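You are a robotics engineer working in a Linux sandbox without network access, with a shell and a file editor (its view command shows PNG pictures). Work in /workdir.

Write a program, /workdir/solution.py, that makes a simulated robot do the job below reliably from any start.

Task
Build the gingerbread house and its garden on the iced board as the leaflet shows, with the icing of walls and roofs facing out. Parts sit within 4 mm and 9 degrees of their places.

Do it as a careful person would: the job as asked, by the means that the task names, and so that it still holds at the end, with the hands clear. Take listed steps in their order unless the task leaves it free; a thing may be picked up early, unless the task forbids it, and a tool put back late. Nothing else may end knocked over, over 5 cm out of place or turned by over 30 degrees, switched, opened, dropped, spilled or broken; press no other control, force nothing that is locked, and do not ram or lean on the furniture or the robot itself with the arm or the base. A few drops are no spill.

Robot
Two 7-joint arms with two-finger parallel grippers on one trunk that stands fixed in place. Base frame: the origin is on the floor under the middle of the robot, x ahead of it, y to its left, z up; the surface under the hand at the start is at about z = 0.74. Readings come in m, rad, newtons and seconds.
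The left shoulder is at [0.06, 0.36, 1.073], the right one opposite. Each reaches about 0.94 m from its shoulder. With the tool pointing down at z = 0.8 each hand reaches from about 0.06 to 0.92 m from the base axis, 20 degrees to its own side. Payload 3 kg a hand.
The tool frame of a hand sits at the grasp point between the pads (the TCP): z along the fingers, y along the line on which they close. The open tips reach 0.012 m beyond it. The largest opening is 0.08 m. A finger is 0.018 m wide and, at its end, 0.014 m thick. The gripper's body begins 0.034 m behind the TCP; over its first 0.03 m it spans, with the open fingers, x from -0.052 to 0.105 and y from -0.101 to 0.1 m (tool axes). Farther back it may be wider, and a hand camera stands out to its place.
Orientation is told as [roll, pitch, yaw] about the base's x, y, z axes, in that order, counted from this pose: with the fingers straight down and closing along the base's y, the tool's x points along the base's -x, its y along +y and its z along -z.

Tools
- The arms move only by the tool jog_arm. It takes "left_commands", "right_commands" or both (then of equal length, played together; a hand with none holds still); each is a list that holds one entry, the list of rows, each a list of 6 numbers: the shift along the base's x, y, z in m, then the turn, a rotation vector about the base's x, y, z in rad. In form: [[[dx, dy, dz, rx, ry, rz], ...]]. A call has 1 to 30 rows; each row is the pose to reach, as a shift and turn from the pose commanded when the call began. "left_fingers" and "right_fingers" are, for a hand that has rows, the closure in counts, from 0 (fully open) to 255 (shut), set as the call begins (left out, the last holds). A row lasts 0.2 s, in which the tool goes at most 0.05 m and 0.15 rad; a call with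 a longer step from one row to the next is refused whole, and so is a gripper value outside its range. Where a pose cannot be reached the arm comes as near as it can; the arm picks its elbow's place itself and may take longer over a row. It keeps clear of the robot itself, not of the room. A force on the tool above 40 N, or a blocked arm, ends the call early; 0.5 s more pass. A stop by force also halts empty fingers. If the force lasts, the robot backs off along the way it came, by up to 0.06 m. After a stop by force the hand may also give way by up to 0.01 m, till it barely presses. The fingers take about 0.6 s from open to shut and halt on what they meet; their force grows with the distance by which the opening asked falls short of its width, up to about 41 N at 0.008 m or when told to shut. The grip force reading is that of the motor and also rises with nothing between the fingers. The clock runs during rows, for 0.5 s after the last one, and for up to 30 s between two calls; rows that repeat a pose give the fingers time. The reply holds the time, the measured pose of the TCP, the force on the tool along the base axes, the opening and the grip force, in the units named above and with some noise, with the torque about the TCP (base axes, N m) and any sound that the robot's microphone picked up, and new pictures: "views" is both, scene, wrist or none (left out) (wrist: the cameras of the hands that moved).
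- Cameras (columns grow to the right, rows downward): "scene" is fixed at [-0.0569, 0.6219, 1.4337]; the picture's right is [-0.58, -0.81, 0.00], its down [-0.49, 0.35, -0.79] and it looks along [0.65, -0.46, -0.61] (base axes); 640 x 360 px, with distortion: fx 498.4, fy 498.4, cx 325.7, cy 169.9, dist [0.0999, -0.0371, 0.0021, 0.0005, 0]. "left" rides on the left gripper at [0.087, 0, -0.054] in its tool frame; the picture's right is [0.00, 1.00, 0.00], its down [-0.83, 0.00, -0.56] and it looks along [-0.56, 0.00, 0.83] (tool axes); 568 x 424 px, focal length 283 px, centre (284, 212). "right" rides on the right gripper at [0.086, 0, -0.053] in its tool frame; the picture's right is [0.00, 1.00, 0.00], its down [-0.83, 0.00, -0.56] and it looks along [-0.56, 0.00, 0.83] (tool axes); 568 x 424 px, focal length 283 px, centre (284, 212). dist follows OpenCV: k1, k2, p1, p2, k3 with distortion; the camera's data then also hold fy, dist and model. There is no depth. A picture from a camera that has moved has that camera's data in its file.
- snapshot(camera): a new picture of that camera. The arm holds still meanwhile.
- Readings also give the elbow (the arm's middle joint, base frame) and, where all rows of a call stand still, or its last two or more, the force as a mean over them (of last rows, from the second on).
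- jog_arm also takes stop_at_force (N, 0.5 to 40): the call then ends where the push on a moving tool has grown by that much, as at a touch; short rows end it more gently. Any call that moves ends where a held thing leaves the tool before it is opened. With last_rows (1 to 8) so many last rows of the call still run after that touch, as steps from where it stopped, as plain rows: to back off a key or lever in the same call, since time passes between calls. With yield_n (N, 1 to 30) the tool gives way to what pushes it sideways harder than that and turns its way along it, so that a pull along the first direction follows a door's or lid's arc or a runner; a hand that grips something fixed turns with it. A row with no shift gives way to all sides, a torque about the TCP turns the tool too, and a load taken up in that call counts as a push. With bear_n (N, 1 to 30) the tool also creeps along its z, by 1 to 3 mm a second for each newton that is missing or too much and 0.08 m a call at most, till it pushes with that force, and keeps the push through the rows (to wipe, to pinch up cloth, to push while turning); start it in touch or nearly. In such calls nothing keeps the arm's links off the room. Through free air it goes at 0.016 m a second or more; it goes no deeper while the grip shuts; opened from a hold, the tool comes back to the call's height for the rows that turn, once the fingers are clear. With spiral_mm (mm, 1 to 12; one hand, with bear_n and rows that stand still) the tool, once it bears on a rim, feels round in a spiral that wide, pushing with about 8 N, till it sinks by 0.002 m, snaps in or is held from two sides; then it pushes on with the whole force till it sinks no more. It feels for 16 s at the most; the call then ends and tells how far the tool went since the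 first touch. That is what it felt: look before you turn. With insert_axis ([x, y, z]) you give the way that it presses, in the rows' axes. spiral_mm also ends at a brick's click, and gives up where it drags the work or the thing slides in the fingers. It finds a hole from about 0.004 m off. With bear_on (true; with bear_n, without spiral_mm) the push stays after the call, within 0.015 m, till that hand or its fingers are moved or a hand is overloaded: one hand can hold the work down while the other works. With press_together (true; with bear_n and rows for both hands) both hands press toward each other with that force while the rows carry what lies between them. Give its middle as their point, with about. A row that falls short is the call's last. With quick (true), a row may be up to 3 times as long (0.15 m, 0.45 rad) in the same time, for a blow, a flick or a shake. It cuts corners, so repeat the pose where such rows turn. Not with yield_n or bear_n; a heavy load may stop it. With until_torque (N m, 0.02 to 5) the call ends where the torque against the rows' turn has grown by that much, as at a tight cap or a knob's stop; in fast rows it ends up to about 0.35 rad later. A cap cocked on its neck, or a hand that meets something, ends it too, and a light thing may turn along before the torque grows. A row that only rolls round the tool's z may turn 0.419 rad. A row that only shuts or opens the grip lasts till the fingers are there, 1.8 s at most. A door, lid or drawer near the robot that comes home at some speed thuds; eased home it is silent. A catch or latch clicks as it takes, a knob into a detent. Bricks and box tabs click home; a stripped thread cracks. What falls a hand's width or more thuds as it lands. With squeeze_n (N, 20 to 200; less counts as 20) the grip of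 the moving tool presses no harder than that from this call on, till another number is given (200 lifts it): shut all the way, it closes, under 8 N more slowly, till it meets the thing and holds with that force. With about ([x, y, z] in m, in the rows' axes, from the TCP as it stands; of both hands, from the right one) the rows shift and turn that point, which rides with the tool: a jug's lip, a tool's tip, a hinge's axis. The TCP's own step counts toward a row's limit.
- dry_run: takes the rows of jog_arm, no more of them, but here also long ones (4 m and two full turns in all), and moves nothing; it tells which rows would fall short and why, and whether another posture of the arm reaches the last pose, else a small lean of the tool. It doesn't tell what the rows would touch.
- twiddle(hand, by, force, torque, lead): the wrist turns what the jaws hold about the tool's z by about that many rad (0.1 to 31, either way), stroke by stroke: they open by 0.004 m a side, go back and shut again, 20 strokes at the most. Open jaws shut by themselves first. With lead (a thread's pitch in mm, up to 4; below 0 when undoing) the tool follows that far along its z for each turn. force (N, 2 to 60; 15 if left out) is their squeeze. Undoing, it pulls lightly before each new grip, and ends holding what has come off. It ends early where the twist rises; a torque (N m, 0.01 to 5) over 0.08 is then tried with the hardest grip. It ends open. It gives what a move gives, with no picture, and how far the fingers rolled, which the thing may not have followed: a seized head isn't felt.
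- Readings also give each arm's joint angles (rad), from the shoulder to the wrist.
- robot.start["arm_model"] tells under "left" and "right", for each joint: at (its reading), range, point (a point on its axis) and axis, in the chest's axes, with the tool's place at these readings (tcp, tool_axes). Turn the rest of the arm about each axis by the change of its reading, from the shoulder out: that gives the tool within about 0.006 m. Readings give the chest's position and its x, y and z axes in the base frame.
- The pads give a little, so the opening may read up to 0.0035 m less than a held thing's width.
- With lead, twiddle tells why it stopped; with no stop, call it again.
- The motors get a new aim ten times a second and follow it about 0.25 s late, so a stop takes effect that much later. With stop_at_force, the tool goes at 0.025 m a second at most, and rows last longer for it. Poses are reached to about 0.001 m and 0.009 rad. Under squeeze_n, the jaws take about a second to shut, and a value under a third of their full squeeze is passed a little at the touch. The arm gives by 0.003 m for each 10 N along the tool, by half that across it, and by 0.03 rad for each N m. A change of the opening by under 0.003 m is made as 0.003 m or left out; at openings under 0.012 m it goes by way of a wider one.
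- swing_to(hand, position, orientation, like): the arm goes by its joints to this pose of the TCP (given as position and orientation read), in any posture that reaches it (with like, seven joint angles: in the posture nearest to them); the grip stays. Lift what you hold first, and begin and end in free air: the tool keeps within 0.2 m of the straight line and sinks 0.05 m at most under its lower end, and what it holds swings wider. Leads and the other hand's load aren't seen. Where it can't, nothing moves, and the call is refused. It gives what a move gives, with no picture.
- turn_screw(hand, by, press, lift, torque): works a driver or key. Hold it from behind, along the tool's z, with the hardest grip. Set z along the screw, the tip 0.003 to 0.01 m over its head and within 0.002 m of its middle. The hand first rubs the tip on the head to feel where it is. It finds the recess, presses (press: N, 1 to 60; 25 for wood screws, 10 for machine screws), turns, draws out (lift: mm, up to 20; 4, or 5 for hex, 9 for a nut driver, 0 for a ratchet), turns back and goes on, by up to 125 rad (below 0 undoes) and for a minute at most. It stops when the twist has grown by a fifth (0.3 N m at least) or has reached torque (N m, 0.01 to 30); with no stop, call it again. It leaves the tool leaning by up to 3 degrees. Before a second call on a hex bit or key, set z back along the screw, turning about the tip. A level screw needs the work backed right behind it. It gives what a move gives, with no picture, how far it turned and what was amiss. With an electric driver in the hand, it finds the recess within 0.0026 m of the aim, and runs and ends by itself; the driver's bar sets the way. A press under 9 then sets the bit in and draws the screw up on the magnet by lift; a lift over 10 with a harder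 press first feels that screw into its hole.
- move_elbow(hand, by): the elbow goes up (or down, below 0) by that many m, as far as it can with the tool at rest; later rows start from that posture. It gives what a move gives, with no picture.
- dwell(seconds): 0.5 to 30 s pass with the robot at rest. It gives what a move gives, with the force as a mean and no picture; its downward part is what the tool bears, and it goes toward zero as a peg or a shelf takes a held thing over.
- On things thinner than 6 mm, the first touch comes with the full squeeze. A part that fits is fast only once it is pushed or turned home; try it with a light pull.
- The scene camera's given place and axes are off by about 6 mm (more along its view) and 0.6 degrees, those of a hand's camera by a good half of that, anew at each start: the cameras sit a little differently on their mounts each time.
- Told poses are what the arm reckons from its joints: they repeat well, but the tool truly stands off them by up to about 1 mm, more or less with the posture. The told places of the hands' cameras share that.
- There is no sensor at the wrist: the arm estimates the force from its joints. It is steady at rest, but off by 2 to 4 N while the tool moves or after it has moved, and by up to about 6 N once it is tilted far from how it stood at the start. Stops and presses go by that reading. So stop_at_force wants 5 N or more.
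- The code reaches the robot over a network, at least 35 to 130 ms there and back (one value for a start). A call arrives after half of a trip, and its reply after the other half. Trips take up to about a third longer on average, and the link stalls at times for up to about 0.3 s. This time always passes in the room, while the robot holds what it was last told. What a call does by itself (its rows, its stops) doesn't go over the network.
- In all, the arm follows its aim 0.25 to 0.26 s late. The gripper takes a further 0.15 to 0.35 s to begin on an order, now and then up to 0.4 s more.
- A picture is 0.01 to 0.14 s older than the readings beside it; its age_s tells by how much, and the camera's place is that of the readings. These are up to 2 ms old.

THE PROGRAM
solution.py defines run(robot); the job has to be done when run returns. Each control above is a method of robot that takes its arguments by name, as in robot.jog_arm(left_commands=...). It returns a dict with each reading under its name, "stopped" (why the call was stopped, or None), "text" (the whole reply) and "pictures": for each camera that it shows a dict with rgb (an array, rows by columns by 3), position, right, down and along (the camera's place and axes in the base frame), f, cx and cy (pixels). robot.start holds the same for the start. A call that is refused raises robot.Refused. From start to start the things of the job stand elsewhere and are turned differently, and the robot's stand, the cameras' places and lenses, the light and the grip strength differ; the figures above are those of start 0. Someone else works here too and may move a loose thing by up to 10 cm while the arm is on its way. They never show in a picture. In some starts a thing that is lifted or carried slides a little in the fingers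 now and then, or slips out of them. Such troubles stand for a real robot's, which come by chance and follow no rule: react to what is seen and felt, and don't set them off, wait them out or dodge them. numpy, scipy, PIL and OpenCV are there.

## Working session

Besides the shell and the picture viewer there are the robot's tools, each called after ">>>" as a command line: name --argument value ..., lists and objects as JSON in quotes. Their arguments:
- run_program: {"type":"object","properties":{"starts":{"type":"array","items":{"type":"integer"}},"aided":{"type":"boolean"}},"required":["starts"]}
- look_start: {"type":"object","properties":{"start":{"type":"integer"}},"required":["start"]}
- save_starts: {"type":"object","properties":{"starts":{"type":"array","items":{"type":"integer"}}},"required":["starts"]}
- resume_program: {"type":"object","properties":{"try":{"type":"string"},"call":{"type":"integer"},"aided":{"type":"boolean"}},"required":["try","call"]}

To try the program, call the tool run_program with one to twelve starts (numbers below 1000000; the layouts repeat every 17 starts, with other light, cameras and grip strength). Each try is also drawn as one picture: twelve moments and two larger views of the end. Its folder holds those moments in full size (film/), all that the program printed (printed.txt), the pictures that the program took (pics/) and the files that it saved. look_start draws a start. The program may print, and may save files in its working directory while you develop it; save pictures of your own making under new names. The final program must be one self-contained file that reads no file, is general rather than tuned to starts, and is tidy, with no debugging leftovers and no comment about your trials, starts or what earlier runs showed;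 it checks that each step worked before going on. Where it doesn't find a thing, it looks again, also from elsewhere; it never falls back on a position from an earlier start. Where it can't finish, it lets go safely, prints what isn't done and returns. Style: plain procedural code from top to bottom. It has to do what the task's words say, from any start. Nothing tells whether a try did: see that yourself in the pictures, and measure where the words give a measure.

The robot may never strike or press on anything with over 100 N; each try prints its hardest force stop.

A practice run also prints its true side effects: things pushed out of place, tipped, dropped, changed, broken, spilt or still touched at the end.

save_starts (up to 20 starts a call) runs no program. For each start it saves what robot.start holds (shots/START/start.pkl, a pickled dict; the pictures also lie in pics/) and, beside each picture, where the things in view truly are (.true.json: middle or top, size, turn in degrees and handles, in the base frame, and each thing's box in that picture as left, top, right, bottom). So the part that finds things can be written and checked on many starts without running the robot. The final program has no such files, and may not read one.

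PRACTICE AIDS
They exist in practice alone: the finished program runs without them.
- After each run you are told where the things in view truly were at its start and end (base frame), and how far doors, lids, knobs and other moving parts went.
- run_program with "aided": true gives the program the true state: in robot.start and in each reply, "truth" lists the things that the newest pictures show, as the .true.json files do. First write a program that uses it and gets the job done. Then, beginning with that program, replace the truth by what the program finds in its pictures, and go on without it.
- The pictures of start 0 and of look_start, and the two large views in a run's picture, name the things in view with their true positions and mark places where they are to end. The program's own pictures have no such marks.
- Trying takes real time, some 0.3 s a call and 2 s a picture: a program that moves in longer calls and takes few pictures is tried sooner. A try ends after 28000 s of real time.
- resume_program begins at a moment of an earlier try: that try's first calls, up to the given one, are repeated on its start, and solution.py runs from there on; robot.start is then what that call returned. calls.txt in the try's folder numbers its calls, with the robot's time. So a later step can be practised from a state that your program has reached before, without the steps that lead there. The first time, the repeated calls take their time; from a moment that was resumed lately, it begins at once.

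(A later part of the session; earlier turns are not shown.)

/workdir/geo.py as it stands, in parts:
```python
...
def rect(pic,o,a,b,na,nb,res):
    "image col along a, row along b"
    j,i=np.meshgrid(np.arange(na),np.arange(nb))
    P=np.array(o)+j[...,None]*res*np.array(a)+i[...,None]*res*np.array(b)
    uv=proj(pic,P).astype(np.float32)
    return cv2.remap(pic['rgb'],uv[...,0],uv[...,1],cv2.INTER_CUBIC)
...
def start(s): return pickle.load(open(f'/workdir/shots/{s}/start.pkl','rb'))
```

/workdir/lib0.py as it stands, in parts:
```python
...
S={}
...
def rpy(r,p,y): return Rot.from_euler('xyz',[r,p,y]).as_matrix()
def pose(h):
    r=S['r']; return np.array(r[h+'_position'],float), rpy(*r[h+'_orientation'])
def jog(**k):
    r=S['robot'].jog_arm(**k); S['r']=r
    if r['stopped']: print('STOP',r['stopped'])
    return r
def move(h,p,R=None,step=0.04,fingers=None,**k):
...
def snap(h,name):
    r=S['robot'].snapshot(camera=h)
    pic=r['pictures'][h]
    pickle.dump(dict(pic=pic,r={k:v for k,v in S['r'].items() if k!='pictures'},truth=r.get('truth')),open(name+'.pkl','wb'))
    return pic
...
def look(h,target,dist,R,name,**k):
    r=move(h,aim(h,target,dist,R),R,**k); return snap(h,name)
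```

```bash
cd /workdir; cat > m2.py <<'E'
from geo import *
import json
ims=[]
for s in range(17):
    st=start(s)['pictures']
    t=[t for t in json.load(open(f'shots/{s}/pics/000_left.true.json'))['things'] if 'door gable' in t['name']][0]['centre']
    cx,cy=t[0]-0.135,t[1]-0.245
    im=rect(st['left'],[cx+0.13,cy+0.17,0.762],[0,-1,0],[-1,0,0],340,260,0.001)
    cv2.line(im,(170,0),(170,260),(255,0,0));cv2.line(im,(0,130),(340,130),(255,0,0));cv2.putText(im,str(s),(5,20),0,0.7,(255,255,0),2)
    ims.append(im)
ims+=[ims[0]*0]*3
cv2.imwrite('pics/b.png',np.vstack([np.hstack(ims[i*5:i*5+5]) for i in range(4)])[...,::-1])
E
python3 m2.py
```

```text
(no output)
```

View /workdir/pics/b.png

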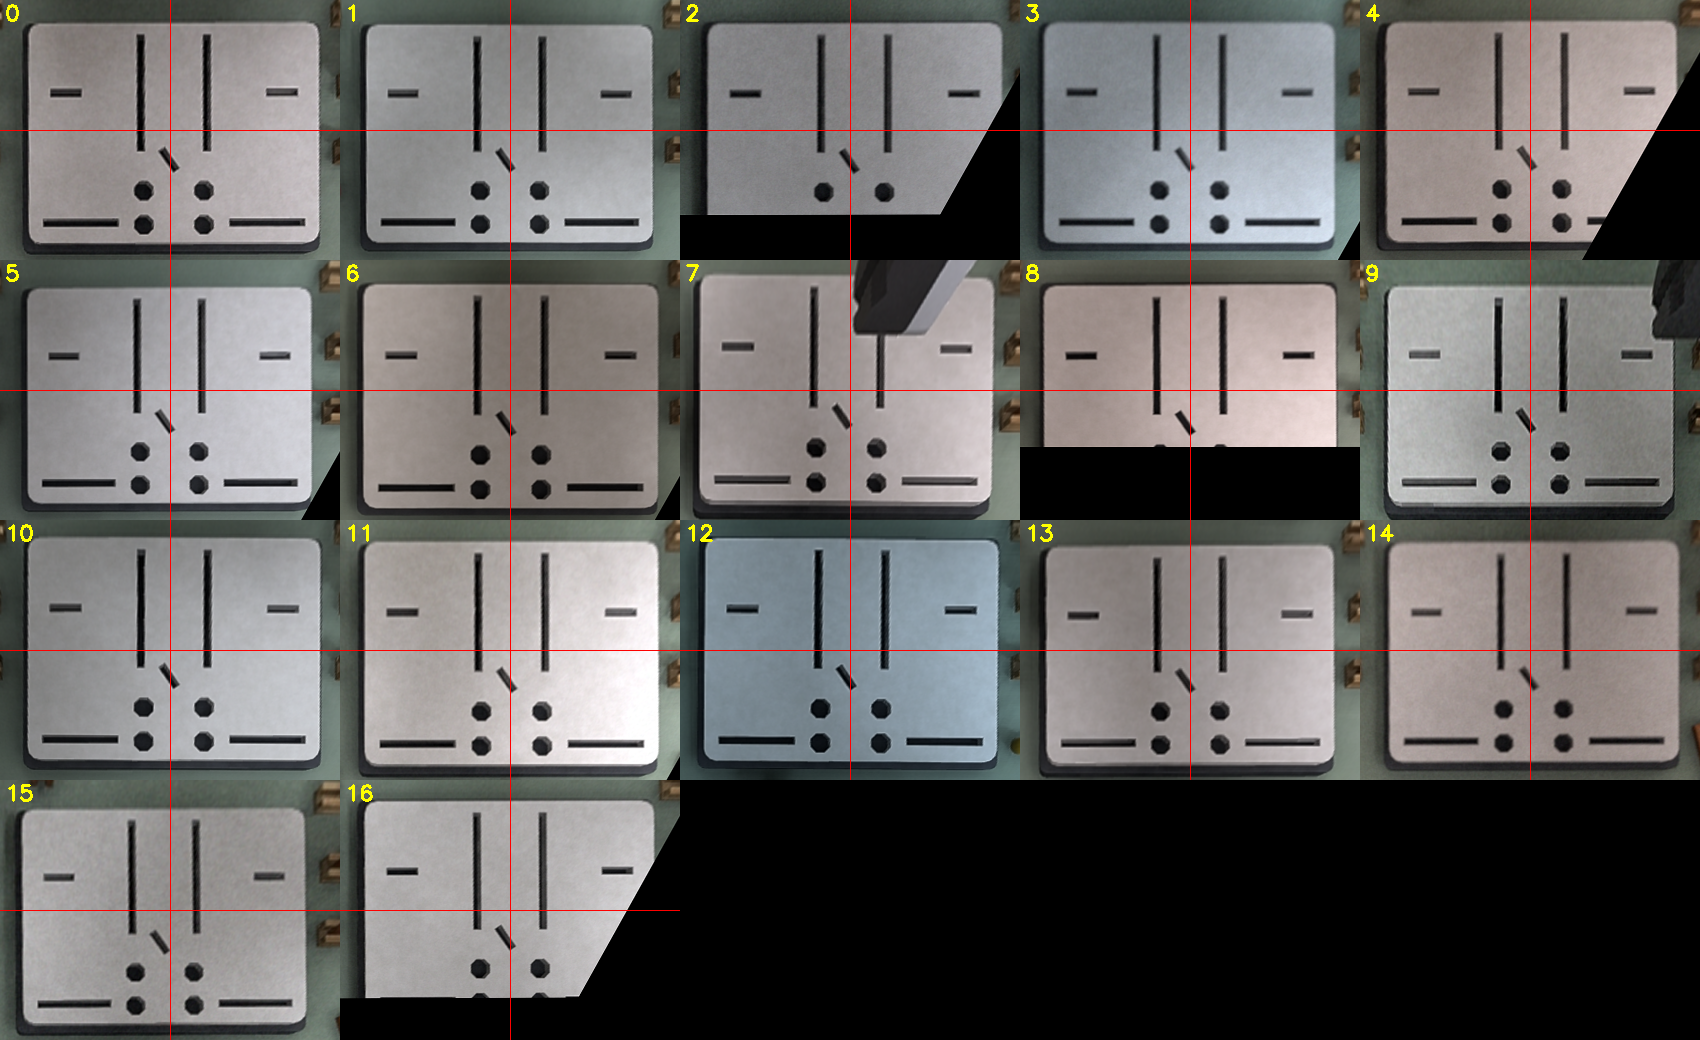

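```bash
cd /workdir; cat lib0.py > solution.py; cat >> solution.py <<'E'
def run(robot):
    S['robot']=robot; S['r']=robot.start
    H=np.pi/2
    Rl=rpy(0,-0.975,-H); Rr=rpy(0,-0.975,H)
    move('right',[0.45,-0.35,1.05])
    print(robot.dry_run(left_commands=[[[0.2,0,0,0,0,0],[0.5,0,-0.2,0,0,0],[0,0,0,0,0,1.5],[0,0,0,0,0,3]]]))
    move('left',[0.5,0.12,1.0],rpy(0,0,0))
    r=look('right',[0.5,0.12,1.06],0.33,Rr,'h0'); print(r['position'],S['r']['text'])
    move('left',[0.5,0.12,1.0],rpy(0,0,-H)); snap('right','h1')
    move('left',[0.5,0.12,1.0],rpy(0,0,-H),fingers=200)
    look('right',[0.5,0.12,1.01],0.2,Rr,'h2');print(S['r']['text'])
    move('left',[0.5,0.12,1.0],rpy(0,0,0)); snap('right','h3')
    def insp(h,name,x,y,top,hh,yaw,dy=0):
        o='right' if h=='left' else 'left'; sg=1 if h=='left' else -1
        R=rpy(0,0,yaw)
        move(h,[x,y+dy,0.93],R,fingers=175)
        move(h,[x,y+dy,0.93],R)
        move(h,[x,y+dy,top+0.03],R); move(h,[x,y+dy,top+0.03],R)
        snap(h,name+'_pre')
        move(h,[x,y+dy,top-0.002],R,stop_at_force=8)
        r=move(h,[x,y+dy,top-0.002],R)
        r=jog(**{h+'_commands':[[[0]*6]*6],h+'_fingers':255},squeeze_n=20); print(name,r[h+'_position'],r[h+'_opening'],r[h+'_grasp_force'],r[h+'_ft_force'])
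        p,_=pose(h)
        move(h,p+[0,0,0.03],step=0.01); move(h,[x,y+dy,0.97],R)
        move(h,[0.5,sg*0.1,0.97],rpy(0,0,0))
        snap(h,name+'_own')
        look(o,[0.5,sg*0.1,0.97-hh/2+0.01],0.16,Rr if o=='right' else Rl,name+'_a')
        move(o,pose(o)[0]+[0,-sg*0.06,0])
        move(h,[x,y+dy,0.97],R)
        move(h,p+[0,0,0.02],R);move(h,p+[0,0,0.02],R)
        r=move(h,p+[0,0,0.0005],R,stop_at_force=8); print('  back',r[h+'_position'])
        jog(**{h+'_commands':[[[0]*6]*4],h+'_fingers':175})
        move(h,[x,y+dy,0.93],R)
    move('right',pose('right')[0]+[0,-0.06,0])
    insp('left','gableD',0.755,0.295,0.835,0.103,-H)
    insp('left','wall',0.68,0.295,0.818,0.074,-H)
    insp('left','tip1',0.755,0.435,0.825,0.092,-H)
    insp('left','foot1',0.68,0.435,0.825,0.087,-H)
    move('left',[0.5,0.3,1.05],rpy(0,0,0))
    move('right',[0.5,-0.25,1.05],rpy(0,0,0))
    move('left',[0.5,0.15,1.0],Rl)
    insp('right','gableW',0.755,-0.195,0.835,0.103,H)
    insp('right','tip2',0.755,-0.335,0.803,0.066,H)
    insp('right','foot2',0.68,-0.335,0.803,0.065,H)
    insp('right','door',0.54,-0.36,0.793,0.05,H)
    insp('right','fence',0.61,-0.28,0.784,0.04,H)
E
```

```text
(no output)
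```

>>> run_program --starts '[0]'

```text
start 0: the program ran to its end; ended at 279 s after 205 calls; force stops 0; side effects: none; picture: runs/005_start0/film.png
truly, at the start (base frame, m): gingerbread side wall middle [0.68, 0.295, 0.781], turned -90.0 degrees; gingerbread side wall middle [0.68, -0.195, 0.781], turned -90.0 degrees; gingerbread door gable middle [0.755, 0.295, 0.796], turned -90.0 degrees; gingerbread window gable middle [0.755, -0.195, 0.796], turned -90.0 degrees; gingerbread roof middle [0.545, 0.358, 0.75], turned -3.0 degrees; gingerbread roof middle [0.493, -0.23, 0.75], turned -70.0 degrees; gingerbread ridge middle [0.61, 0.295, 0.763], turned -90.0 degrees; gingerbread chimney middle [0.848, 0.258, 0.76], turned -26.0 degrees; gingerbread door middle [0.54, -0.36, 0.769], turned -90.0 degrees; tall fir foot middle [0.68, 0.435, 0.788], turned -90.0 degrees; tall fir tip middle [0.755, 0.435, 0.79], turned -90.0 degrees; short fir foot middle [0.68, -0.335, 0.776], turned -90.0 degrees; short fir tip middle [0.755, -0.335, 0.777], turned -90.0 degrees; gingerbread fence middle [0.61, -0.17, 0.764], turned -90.0 degrees; gingerbread fence middle [0.61, -0.28, 0.764], turned -90.0 degrees; gumdrop middle [0.731, 0.493, 0.752], turned 5.0 degrees
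truly, at the end (base frame, m): gingerbread side wall middle [0.68, 0.295, 0.781], turned -90.0 degrees; gingerbread side wall middle [0.68, -0.195, 0.781], turned -90.0 degrees; gingerbread door gable middle [0.755, 0.295, 0.796], turned -90.0 degrees; gingerbread window gable middle [0.755, -0.193, 0.796], turned -90.0 degrees; gingerbread roof middle [0.545, 0.358, 0.75], turned -3.0 degrees; gingerbread roof middle [0.493, -0.23, 0.75], turned -70.0 degrees; gingerbread ridge middle [0.61, 0.295, 0.763], turned -90.0 degrees; gingerbread chimney middle [0.848, 0.258, 0.76], turned -26.0 degrees; gingerbread door middle [0.54, -0.361, 0.769], turned -90.0 degrees; tall fir foot middle [0.68, 0.435, 0.788], turned -90.0 degrees; tall fir tip middle [0.787, 0.393, 0.751], turned -98.0 degrees; short fir foot middle [0.681, -0.335, 0.776], turned -90.0 degrees; short fir tip middle [0.755, -0.333, 0.777], turned -90.0 degrees; gingerbread fence middle [0.61, -0.17, 0.764], turned -90.0 degrees; gingerbread fence middle [0.609, -0.281, 0.764], turned -90.0 degrees; gumdrop middle [0.731, 0.493, 0.752], turned 5.0 degrees
.5
left_position: [0.4995, 0.1201, 1.0003]
left_orientation: [0.0, 0.0, 0.0]
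left_ft_force: [-0.6, 0.9, 0.0]
left_moment: [-0.25, 0.07, 0.06]
left_opening: 0.08
left_grasp_force: 0.1
left_joint angles: [0.339, -0.051, 0.161, 2.325, 0.01, 0.867, 0.492]
left_elbow: [0.1172, 0.3259, 1.3929]
right_position: [0.5015, -0.1168, 1.1024]
right_orientation: [-0.012, -0.976, 1.585]
right_ft_force: [0.4, -1.1, 4.9]
right_moment: [-0.29, -0.1, -0.07]
right_opening: 0.08
right_grasp_force: 0.0
right_joint angles: [0.993, -0.302, -0.686, 2.421, 1.012, 0.899, -1.92]
right_elbow: [0.0859, -0.416, 1.3941]
right joints allow a turn about the tool's z of: [4.014, -3.142]
chest position: [0.0002, -0.0002, 1.073]
chest axes: [[1.0, 0.0, 0.0001], [0.0, 1.0, 0.0001], [-0.0001, -0.0001, 1.0]]
t: 12.3
left_position: [0.4999, 0.1202, 0.9995]
left_orientation: [0.005, -0.003, -1.573]
left_ft_force: [1.0, 1.0, -1.1]
left_moment: [-0.03, 0.23, -0.08]
left_opening: 0.0177
left_grasp_force: 0.0
left_joint angles: [0.368, -0.051, 0.129, 2.33, 0.01, 0.857, -1.08]
left_elbow: [0.1169, 0.3261, 1.3932]
right_position: [0.4997, 0.0122, 1.0524]
right_orientation: [0.007, -0.974, 1.562]
right_ft_force: [1.8, -0.2, 4.1]
right_moment: [-0.42, 0.08, 0.18]
right_opening: 0.08
right_grasp_force: 0.0
right_joint angles: [1.134, -0.012, -0.579, 2.293, 1.368, 0.794, -2.021]
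right_elbow: [0.1289, -0.3199, 1.3899]
right joints allow a turn about the tool's z of: [4.014, -1.571]
chest position: [0.0003, -0.0001, 1.073]
chest axes: [[1.0, 0.0, 0.0], [0.0, 1.0, 0.0001], [0.0, -0.0001, 1.0]]
gableD [0.7546, 0.2949, 0.8338] 0.0048 18.9 [0.5, 1.1, 1.8]
  back [0.7548, 0.295, 0.834]
wall [0.6801, 0.2947, 0.816] 0.0057 19.7 [-0.6, 0.3, -0.2]
  back [0.6806, 0.2945, 0.8172]
tip1 [0.7554, 0.4354, 0.824] 0.0053 18.2 [-0.8, 0.1, 1.1]
STOP stopped in row 12 (left hand): the held thing left the tool; the commanded pose is now the measured one
  back [0.7554, 0.4347, 0.8244]
foot1 [0.6801, 0.4351, 0.8229] 0.0062 21.6 [0.8, 0.4, -0.8]
  back [0.6806, 0.4352, 0.8243]
gableW [0.7552, -0.195, 0.8333] 0.0055 19.9 [0.3, -0.5, 1.3]
  back [0.7547, -0.1949, 0.8344]
tip2 [0.7548, -0.3351, 0.8012] 0.0055 19.7 [0.6, 0.2, 3.7]
  back [0.7545, -0.3352, 0.8024]
foot2 [0.681, -0.3349, 0.8004] 0.0062 26.0 [0.4, 0.1, 0.7]
  back [0.6812, -0.3344, 0.8006]
door [0.5399, -0.3598, 0.7908] 0.0053 19.7 [0.0, -1.6, 1.1]
  back [0.5396, -0.3595, 0.7918]
fence [0.6092, -0.2806, 0.7827] 0.0055 19.4 [0.0, 0.1, 0.4]
  back [0.6093, -0.281, 0.7833]
```

```bash
cd /workdir; head -c 1800 runs/005_start0/printed.txt; python3 -c "
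from geo import *
def ld(n): return pickle.load(open(f'runs/005_start0/{n}.pkl','rb'))['pic']['rgb'][::-1,::-1,::-1]
B=[ld(n) for n in ['h0','h1','h2','h3','wall_pre','wall_own','gableD_own','door_own','fence_own']]
cv2.imwrite('pics/a.png',np.vstack([np.hstack(B[i*3:i*3+3]) for i in range(3)]))
B=[ld(n+'_a') for n in 'gableD wall tip1 foot1 gableW tip2 foot2 door fence'.split()]
cv2.imwrite('pics/b.png',np.vstack([np.hstack(B[i*3:i*3+3]) for i in range(3)]))
"
```

```text
{'stopped': None, 'text': 'left hand would fall short: row 2, 3, 4 (row 2: the arm is stretched; short by 0.196 m and 0.0 rad; another posture of the arm reaches the last pose)', 'left hand would fall short': 'row 2, 3, 4 (row 2: the arm is stretched; short by 0.196 m and 0.0 rad; another posture of the arm reaches the last pose)', 'pictures': {}}
[ 0.5018 -0.2087  1.0605] t: 5.5
left_position: [0.4995, 0.1201, 1.0003]
left_orientation: [0.0, 0.0, 0.0]
left_ft_force: [-0.6, 0.9, 0.0]
left_moment: [-0.25, 0.07, 0.06]
left_opening: 0.08
left_grasp_force: 0.1
left_joint angles: [0.339, -0.051, 0.161, 2.325, 0.01, 0.867, 0.492]
left_elbow: [0.1172, 0.3259, 1.3929]
right_position: [0.5015, -0.1168, 1.1024]
right_orientation: [-0.012, -0.976, 1.585]
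right_ft_force: [0.4, -1.1, 4.9]
right_moment: [-0.29, -0.1, -0.07]
right_opening: 0.08
right_grasp_force: 0.0
right_joint angles: [0.993, -0.302, -0.686, 2.421, 1.012, 0.899, -1.92]
right_elbow: [0.0859, -0.416, 1.3941]
right joints allow a turn about the tool's z of: [4.014, -3.142]
chest position: [0.0002, -0.0002, 1.073]
chest axes: [[1.0, 0.0, 0.0001], [0.0, 1.0, 0.0001], [-0.0001, -0.0001, 1.0]]
t: 12.3
left_position: [0.4999, 0.1202, 0.9995]
left_orientation: [0.005, -0.003, -1.573]
left_ft_force: [1.0, 1.0, -1.1]
left_moment: [-0.03, 0.23, -0.08]
left_opening: 0.0177
left_grasp_force: 0.0
left_joint angles: [0.368, -0.051, 0.129, 2.33, 0.01, 0.857, -1.08]
left_elbow: [0.1169, 0.3261, 1.3932]
right_position: [0.4997, 0.0122, 1.0524]
right_orientation: [0.007, -0.974, 1.562]
right_ft_force: [1.8, -0.2, 4.1]
right_moment: [-0.42, 0.08, 0.18]
right_opening: 0.08
right_grasp_force: 0.0
right_joint angles: [1.134, -0.012, -0.579, 2.293, 1.368, 0.794, -2.021]
right_elbow: [0.1289, -0.3199, 1.3899]
right joints allow a turn about 
```

View /workdir/pics/a.png

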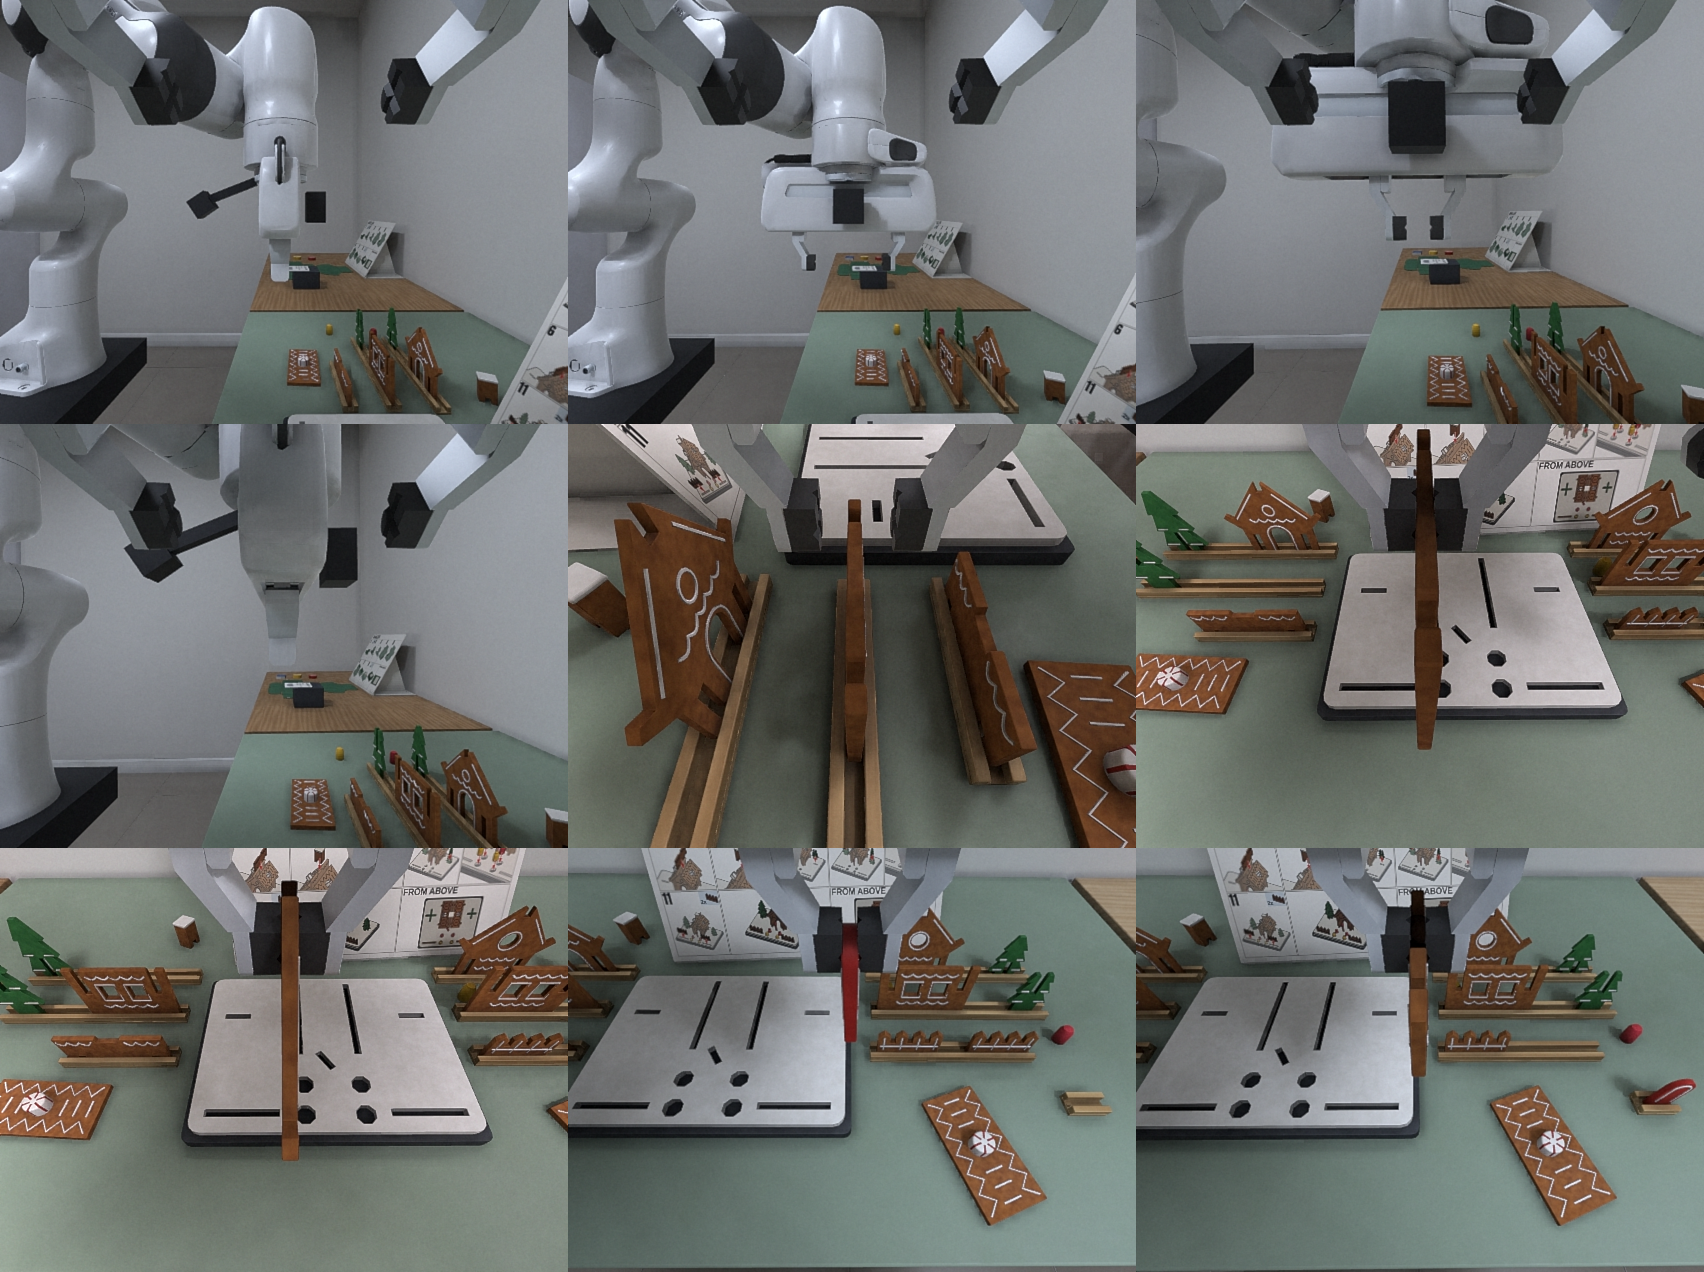

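View /workdir/pics/b.png

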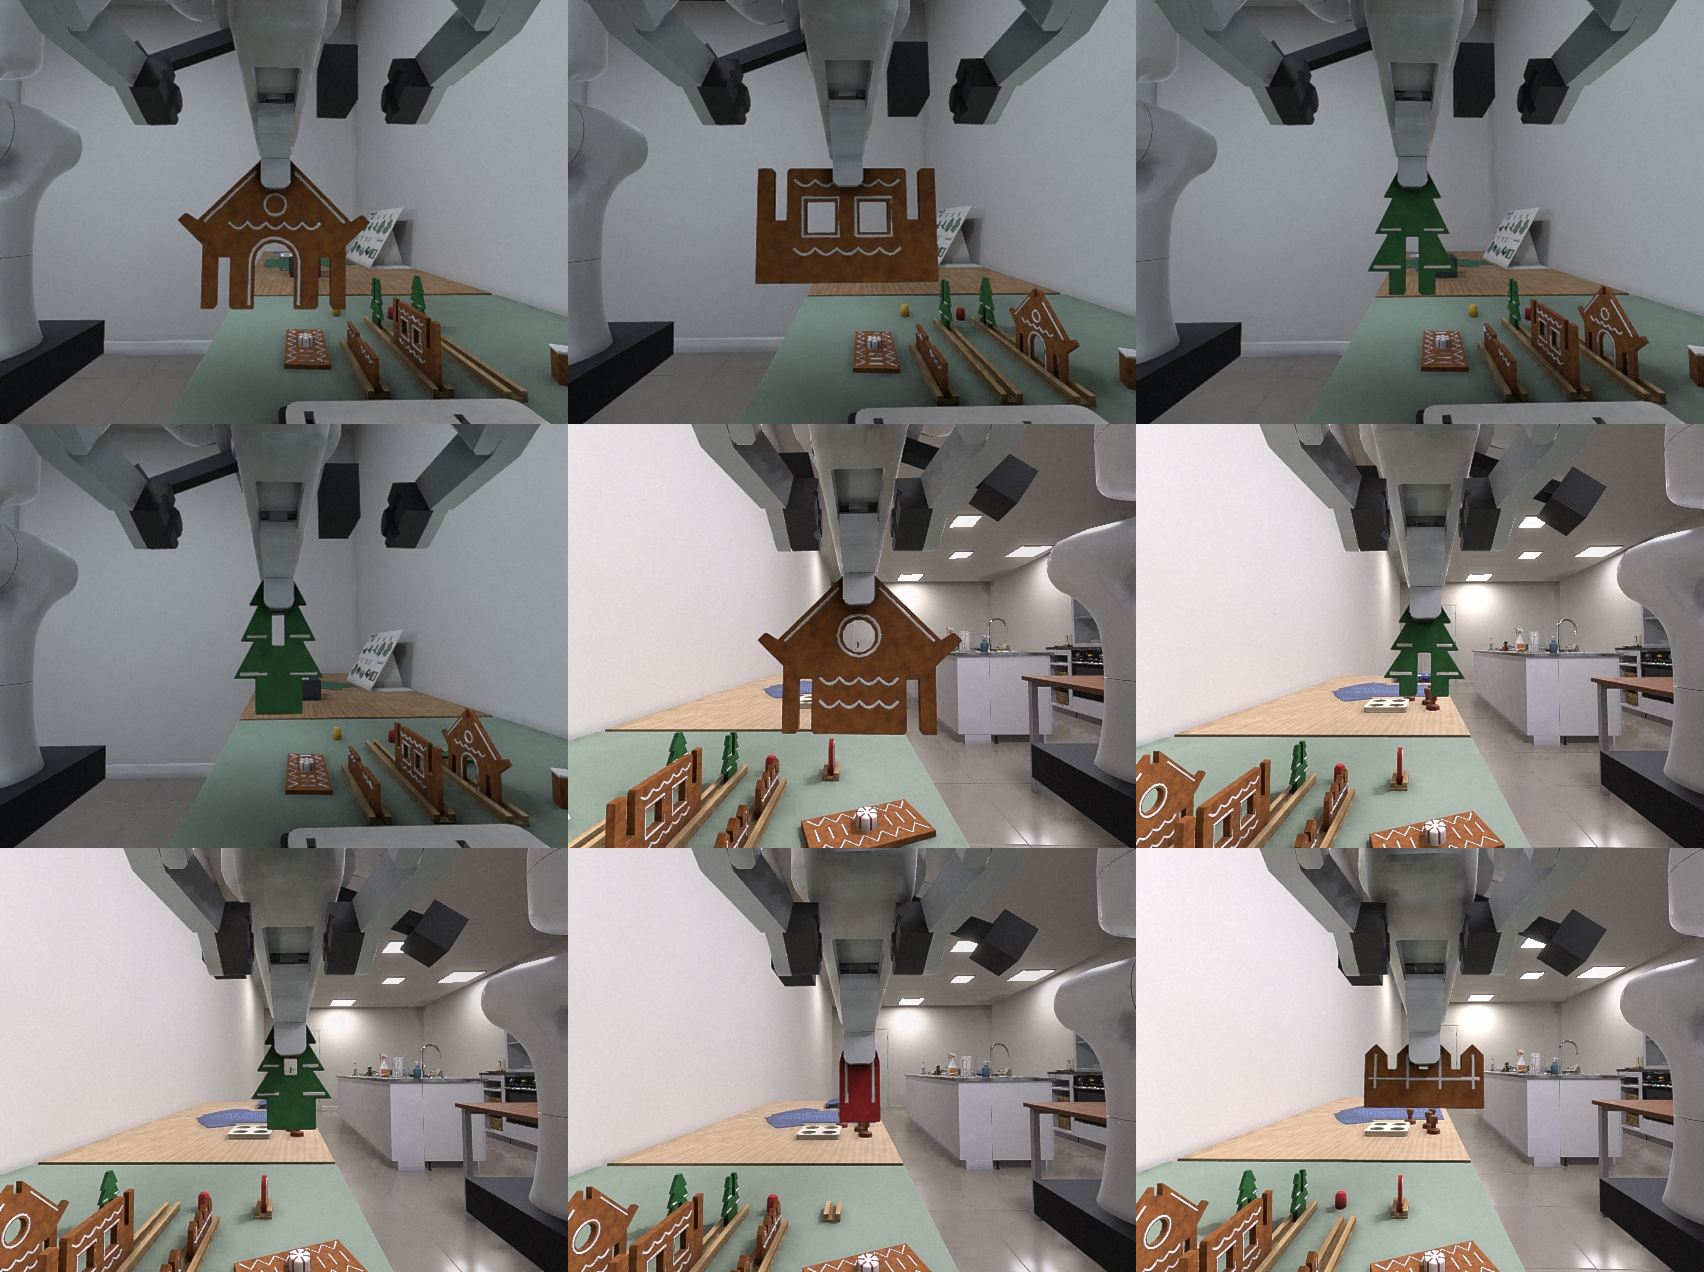

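```bash
cd /workdir; cat > m3.py <<'E'
from geo import *
import sys
names='gableD wall tip1 foot1 gableW tip2 foot2 door fence'.split()
W=dict(gableD=.127,wall=.116,tip1=.058,foot1=.058,gableW=.127,tip2=.05,foot2=.05,door=.025,fence=.074)
res=0.00015
def get(n):
    d=pickle.load(open(f'runs/005_start0/{n}_a.pkl','rb'));p=d['pic']
    h='left' if names.index(n)<4 else 'right';sg=1 if h=='left' else -1
    t=np.array(d['r'][h+'_position'])
    w=W[n]+0.012
    im=rect(p,t+[-sg*0.075,-sg*0.003,0.02],[sg,0,0],[0,0,-1],1000,850,res)
    f=im.astype(float)
    if 'tip' in n or 'foot' in n: m=(f[...,1]-f[...,0]>12)&(f[...,1]>f[...,0]*1.5)
    else: m=(f[...,0]>f[...,1]*1.45)&(f[...,0]>25)
    m=cv2.morphologyEx(m.astype(np.uint8),cv2.MORPH_OPEN,np.ones((5,5)))
    k,l,st,_=cv2.connectedComponentsWithStats(m)
    i=1+np.argmax(st[1:,4]);x,y,ww,hh,_=st[i]
    print(n,'w',ww*res,'bottom below tcp',(y+hh)*res-0.02,'cx',(x+ww/2)*res-0.075)
    o=t+[-sg*0.075+sg*(x+ww/2)*res,-sg*0.003,0.02-(y+hh)*res]
    na=int(w/res);nb=740
    im=rect(p,o+[-sg*w/2,0,0.106],[sg,0,0],[0,0,-1],na,nb,res)
    im=np.clip((im/255.)**0.6*290,0,255).astype(np.uint8)
    for v in range(0,106,10):
        r=int((0.106-v/1000)/res);cv2.line(im,(0,r),(na,r),(0,0,255),1);cv2.putText(im,str(v),(0,r-2),0,0.4,(0,0,0))
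    for u in range(-70,71,10):
        c=int((w/2+u/1000)/res);cv2.line(im,(c,0),(c,nb),(0,0,255),1);cv2.putText(im,str(u),(c+1,nb-4),0,0.4,(0,0,0))
    return im
I={n:get(n) for n in names}
cv2.imwrite('pics/a.png',np.hstack([I['gableD'],I['gableW']])[...,::-1])
cv2.imwrite('pics/b.png',np.hstack([I['wall'],I['fence'],I['door']])[...,::-1])
cv2.imwrite('pics/c.png',np.hstack([I[n] for n in ['tip1','foot1','tip2','foot2']])[...,::-1])
E
python3 m3.py
```

```text
gableD w 0.11744999999999998 bottom below tcp 0.08304999999999998 cx -0.0014250000000000096
wall w 0.11114999999999998 bottom below tcp 0.06654999999999998 cx -0.001125000000000001
tip1 w 0.052649999999999995 bottom below tcp 0.07359999999999998 cx -0.0014250000000000096
foot1 w 0.052349999999999994 bottom below tcp 0.07254999999999999 cx -0.0018750000000000017
gableW w 0.12525 bottom below tcp 0.09009999999999999 cx 0.002474999999999991
tip2 w 0.04155 bottom below tcp 0.057249999999999995 cx 0.0017249999999999904
foot2 w 0.041699999999999994 bottom below tcp 0.056499999999999995 cx 0.0030000000000000027
door w 0.02565 bottom below tcp 0.05694999999999999 cx 0.002474999999999991
fence w 0.07365 bottom below tcp 0.039099999999999996 cx 0.0018750000000000017
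```

View /workdir/pics/a.png

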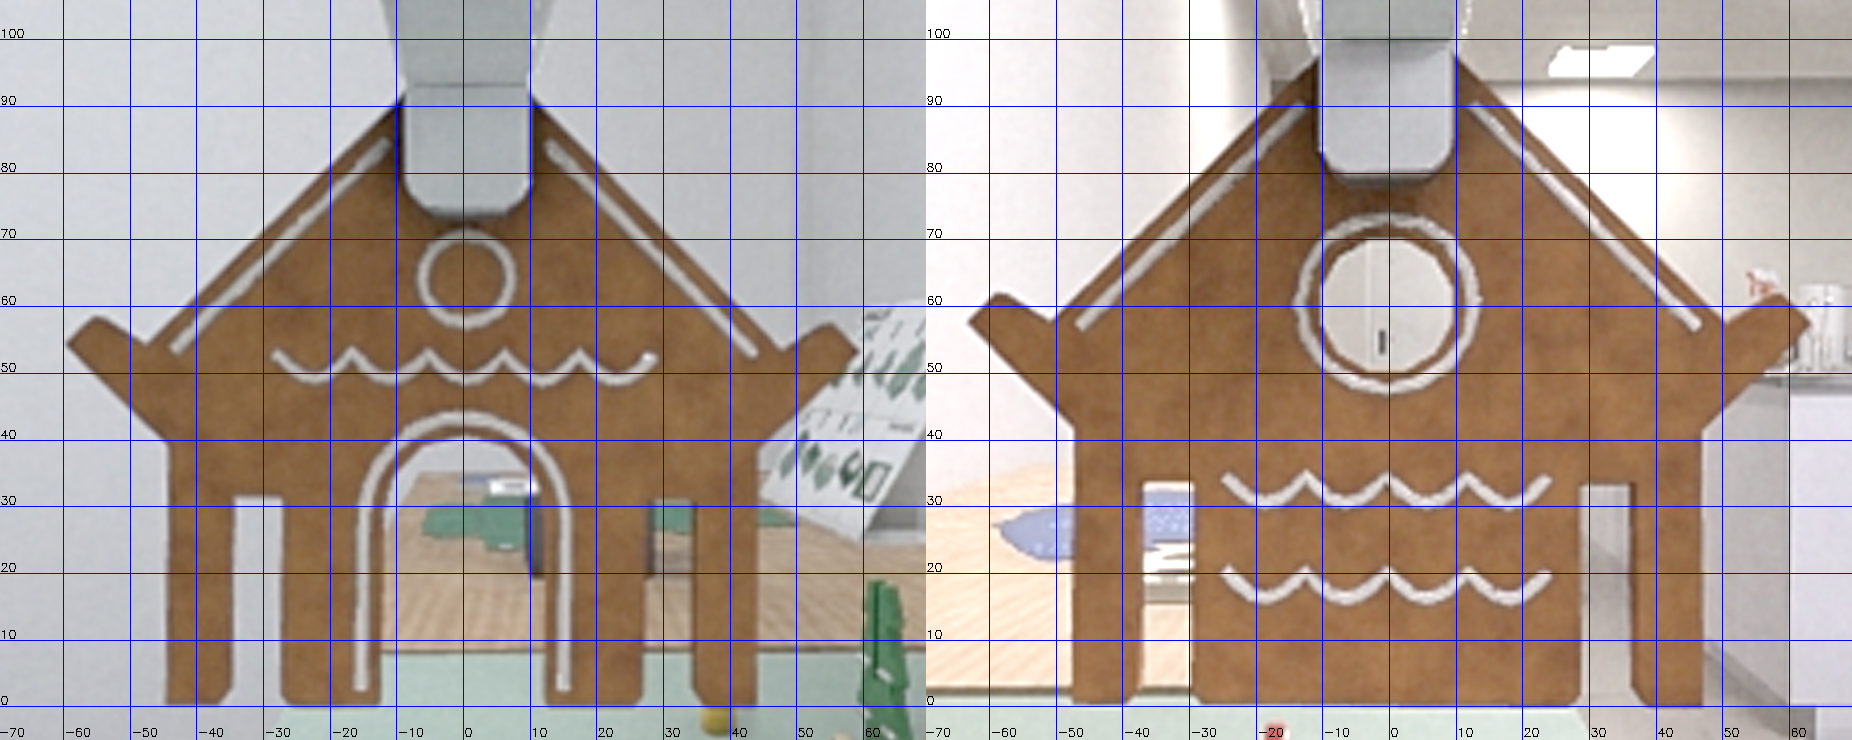

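View /workdir/pics/b.png

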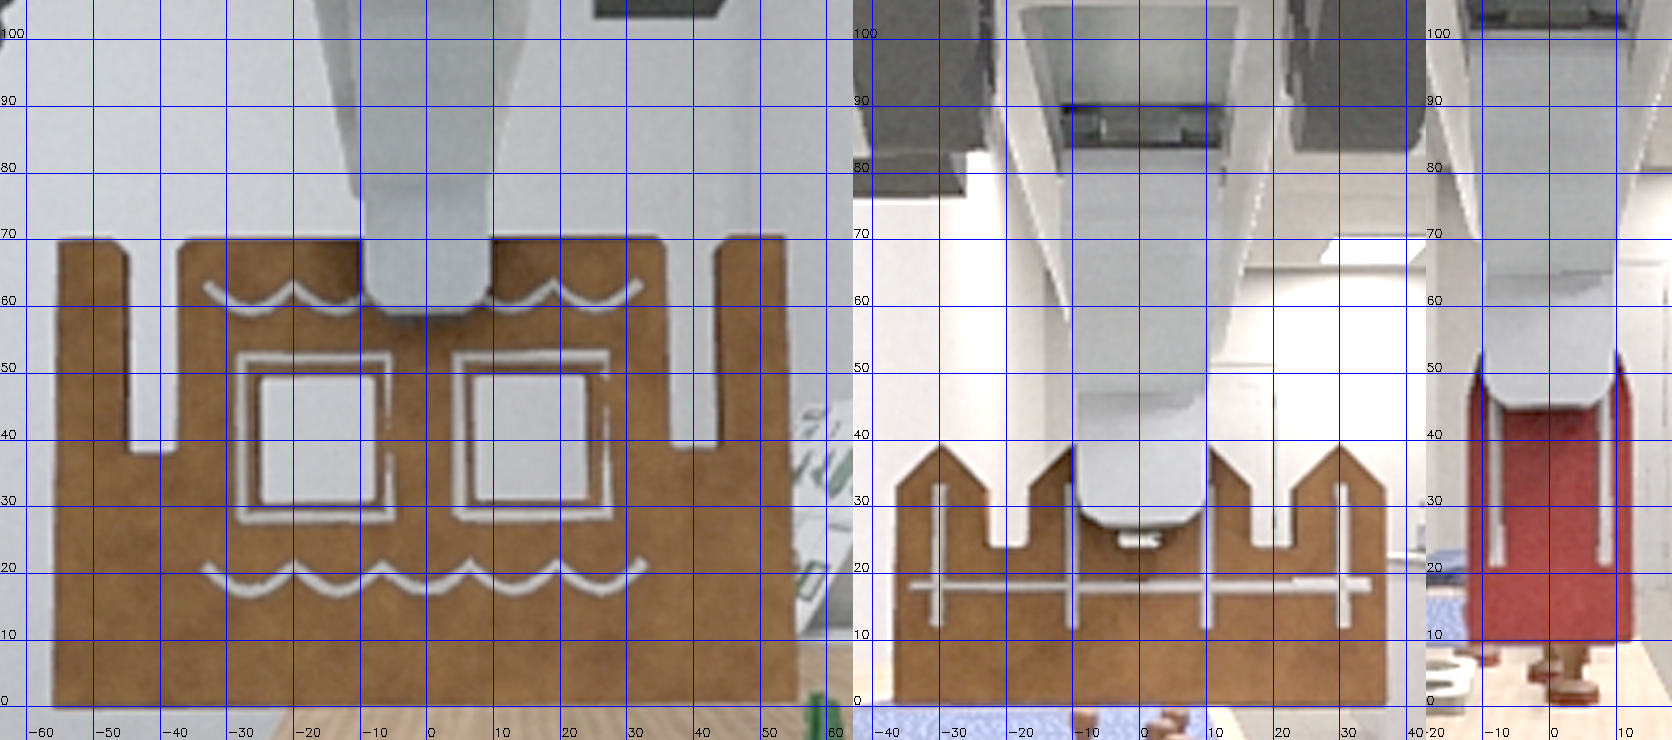

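View /workdir/pics/c.png

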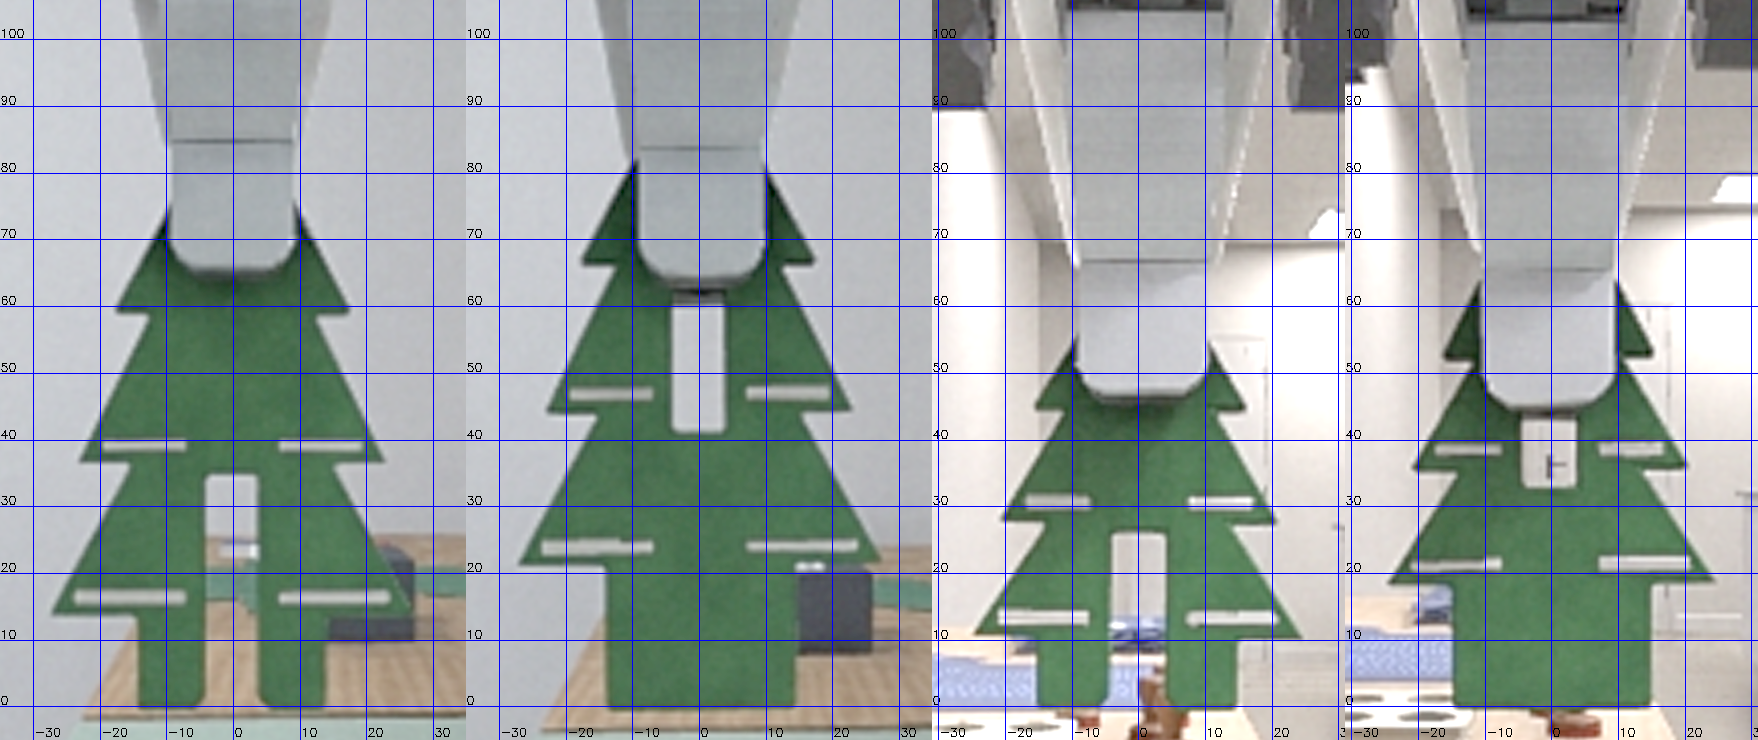

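```bash
cd /workdir; cat lib0.py > solution.py; cat >> solution.py <<'E'
def run(robot):
    S['robot']=robot; S['r']=robot.start
    H=np.pi/2
    g=[t for t in robot.start['truth'] if 'door gable' in t['name']][0]['centre']
    ox,oy=g[0]-0.755,g[1]-0.295
    def tr(name,p):
        c=[t for t in S['r']['truth'] if name in t['name']]
        if not c: return None
        t=min(c,key=lambda t:np.linalg.norm(np.array(t['centre'])-p))
        return (np.round((np.array(t['centre'])-p)*1000).astype(int).tolist(),t['yaw'],t['tilt'])
    def cyc(h,name,x,y,z,yaw):
        x+=ox;y+=oy
        sg=1 if h=='left' else -1
        R=rpy(0,0,yaw)
        move(h,[x,y,0.90],R,fingers=175)
        move(h,[x,y,z],R,step=0.02); move(h,[x,y,z],R)
        r=jog(**{h+'_commands':[[[0]*6]*5],h+'_fingers':255})
        p,_=pose(h); a=tr(name,p); f=r[h+'_grasp_force'],r[h+'_opening']
        move(h,[x,y,0.96],R,step=0.02)
        if S['r']['stopped']: print('DROP lift',name,S['r']['t'],S['r']['text'][:0]); return
        b=tr(name,pose(h)[0])
        move(h,[0.6+ox,oy+sg*0.05,0.96],rpy(0,0,0))
        if S['r']['stopped']: print('DROP carry',name,S['r']['t']); return
        move(h,[x,y,0.96],R)
        if S['r']['stopped']: print('DROP back',name,S['r']['t']); return
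        move(h,p+[0,0,0.025],R,step=0.02)
        if S['r']['stopped']: print('DROP down',name,S['r']['t']); return
        c=tr(name,pose(h)[0])
        r=move(h,p+[0,0,0.0005],R,stop_at_force=8)
        print(name,f,a,b,c if c!=b else '=',round(r['t']))
        jog(**{h+'_commands':[[[0]*6]*3],h+'_fingers':175})
        move(h,[x,y,0.90],R)
    move('right',[0.5,-0.35,1.05])
    for k in range(2):
        cyc('left','door gable',0.755,0.295,0.833,-H)
        cyc('left','wall',0.68,0.295,0.815,-H)
        cyc('left','tall fir tip',0.755,0.435,0.82,-H)
        cyc('left','tall fir foot',0.68,0.435,0.82,-H)
E
```

```text
(no output)
```

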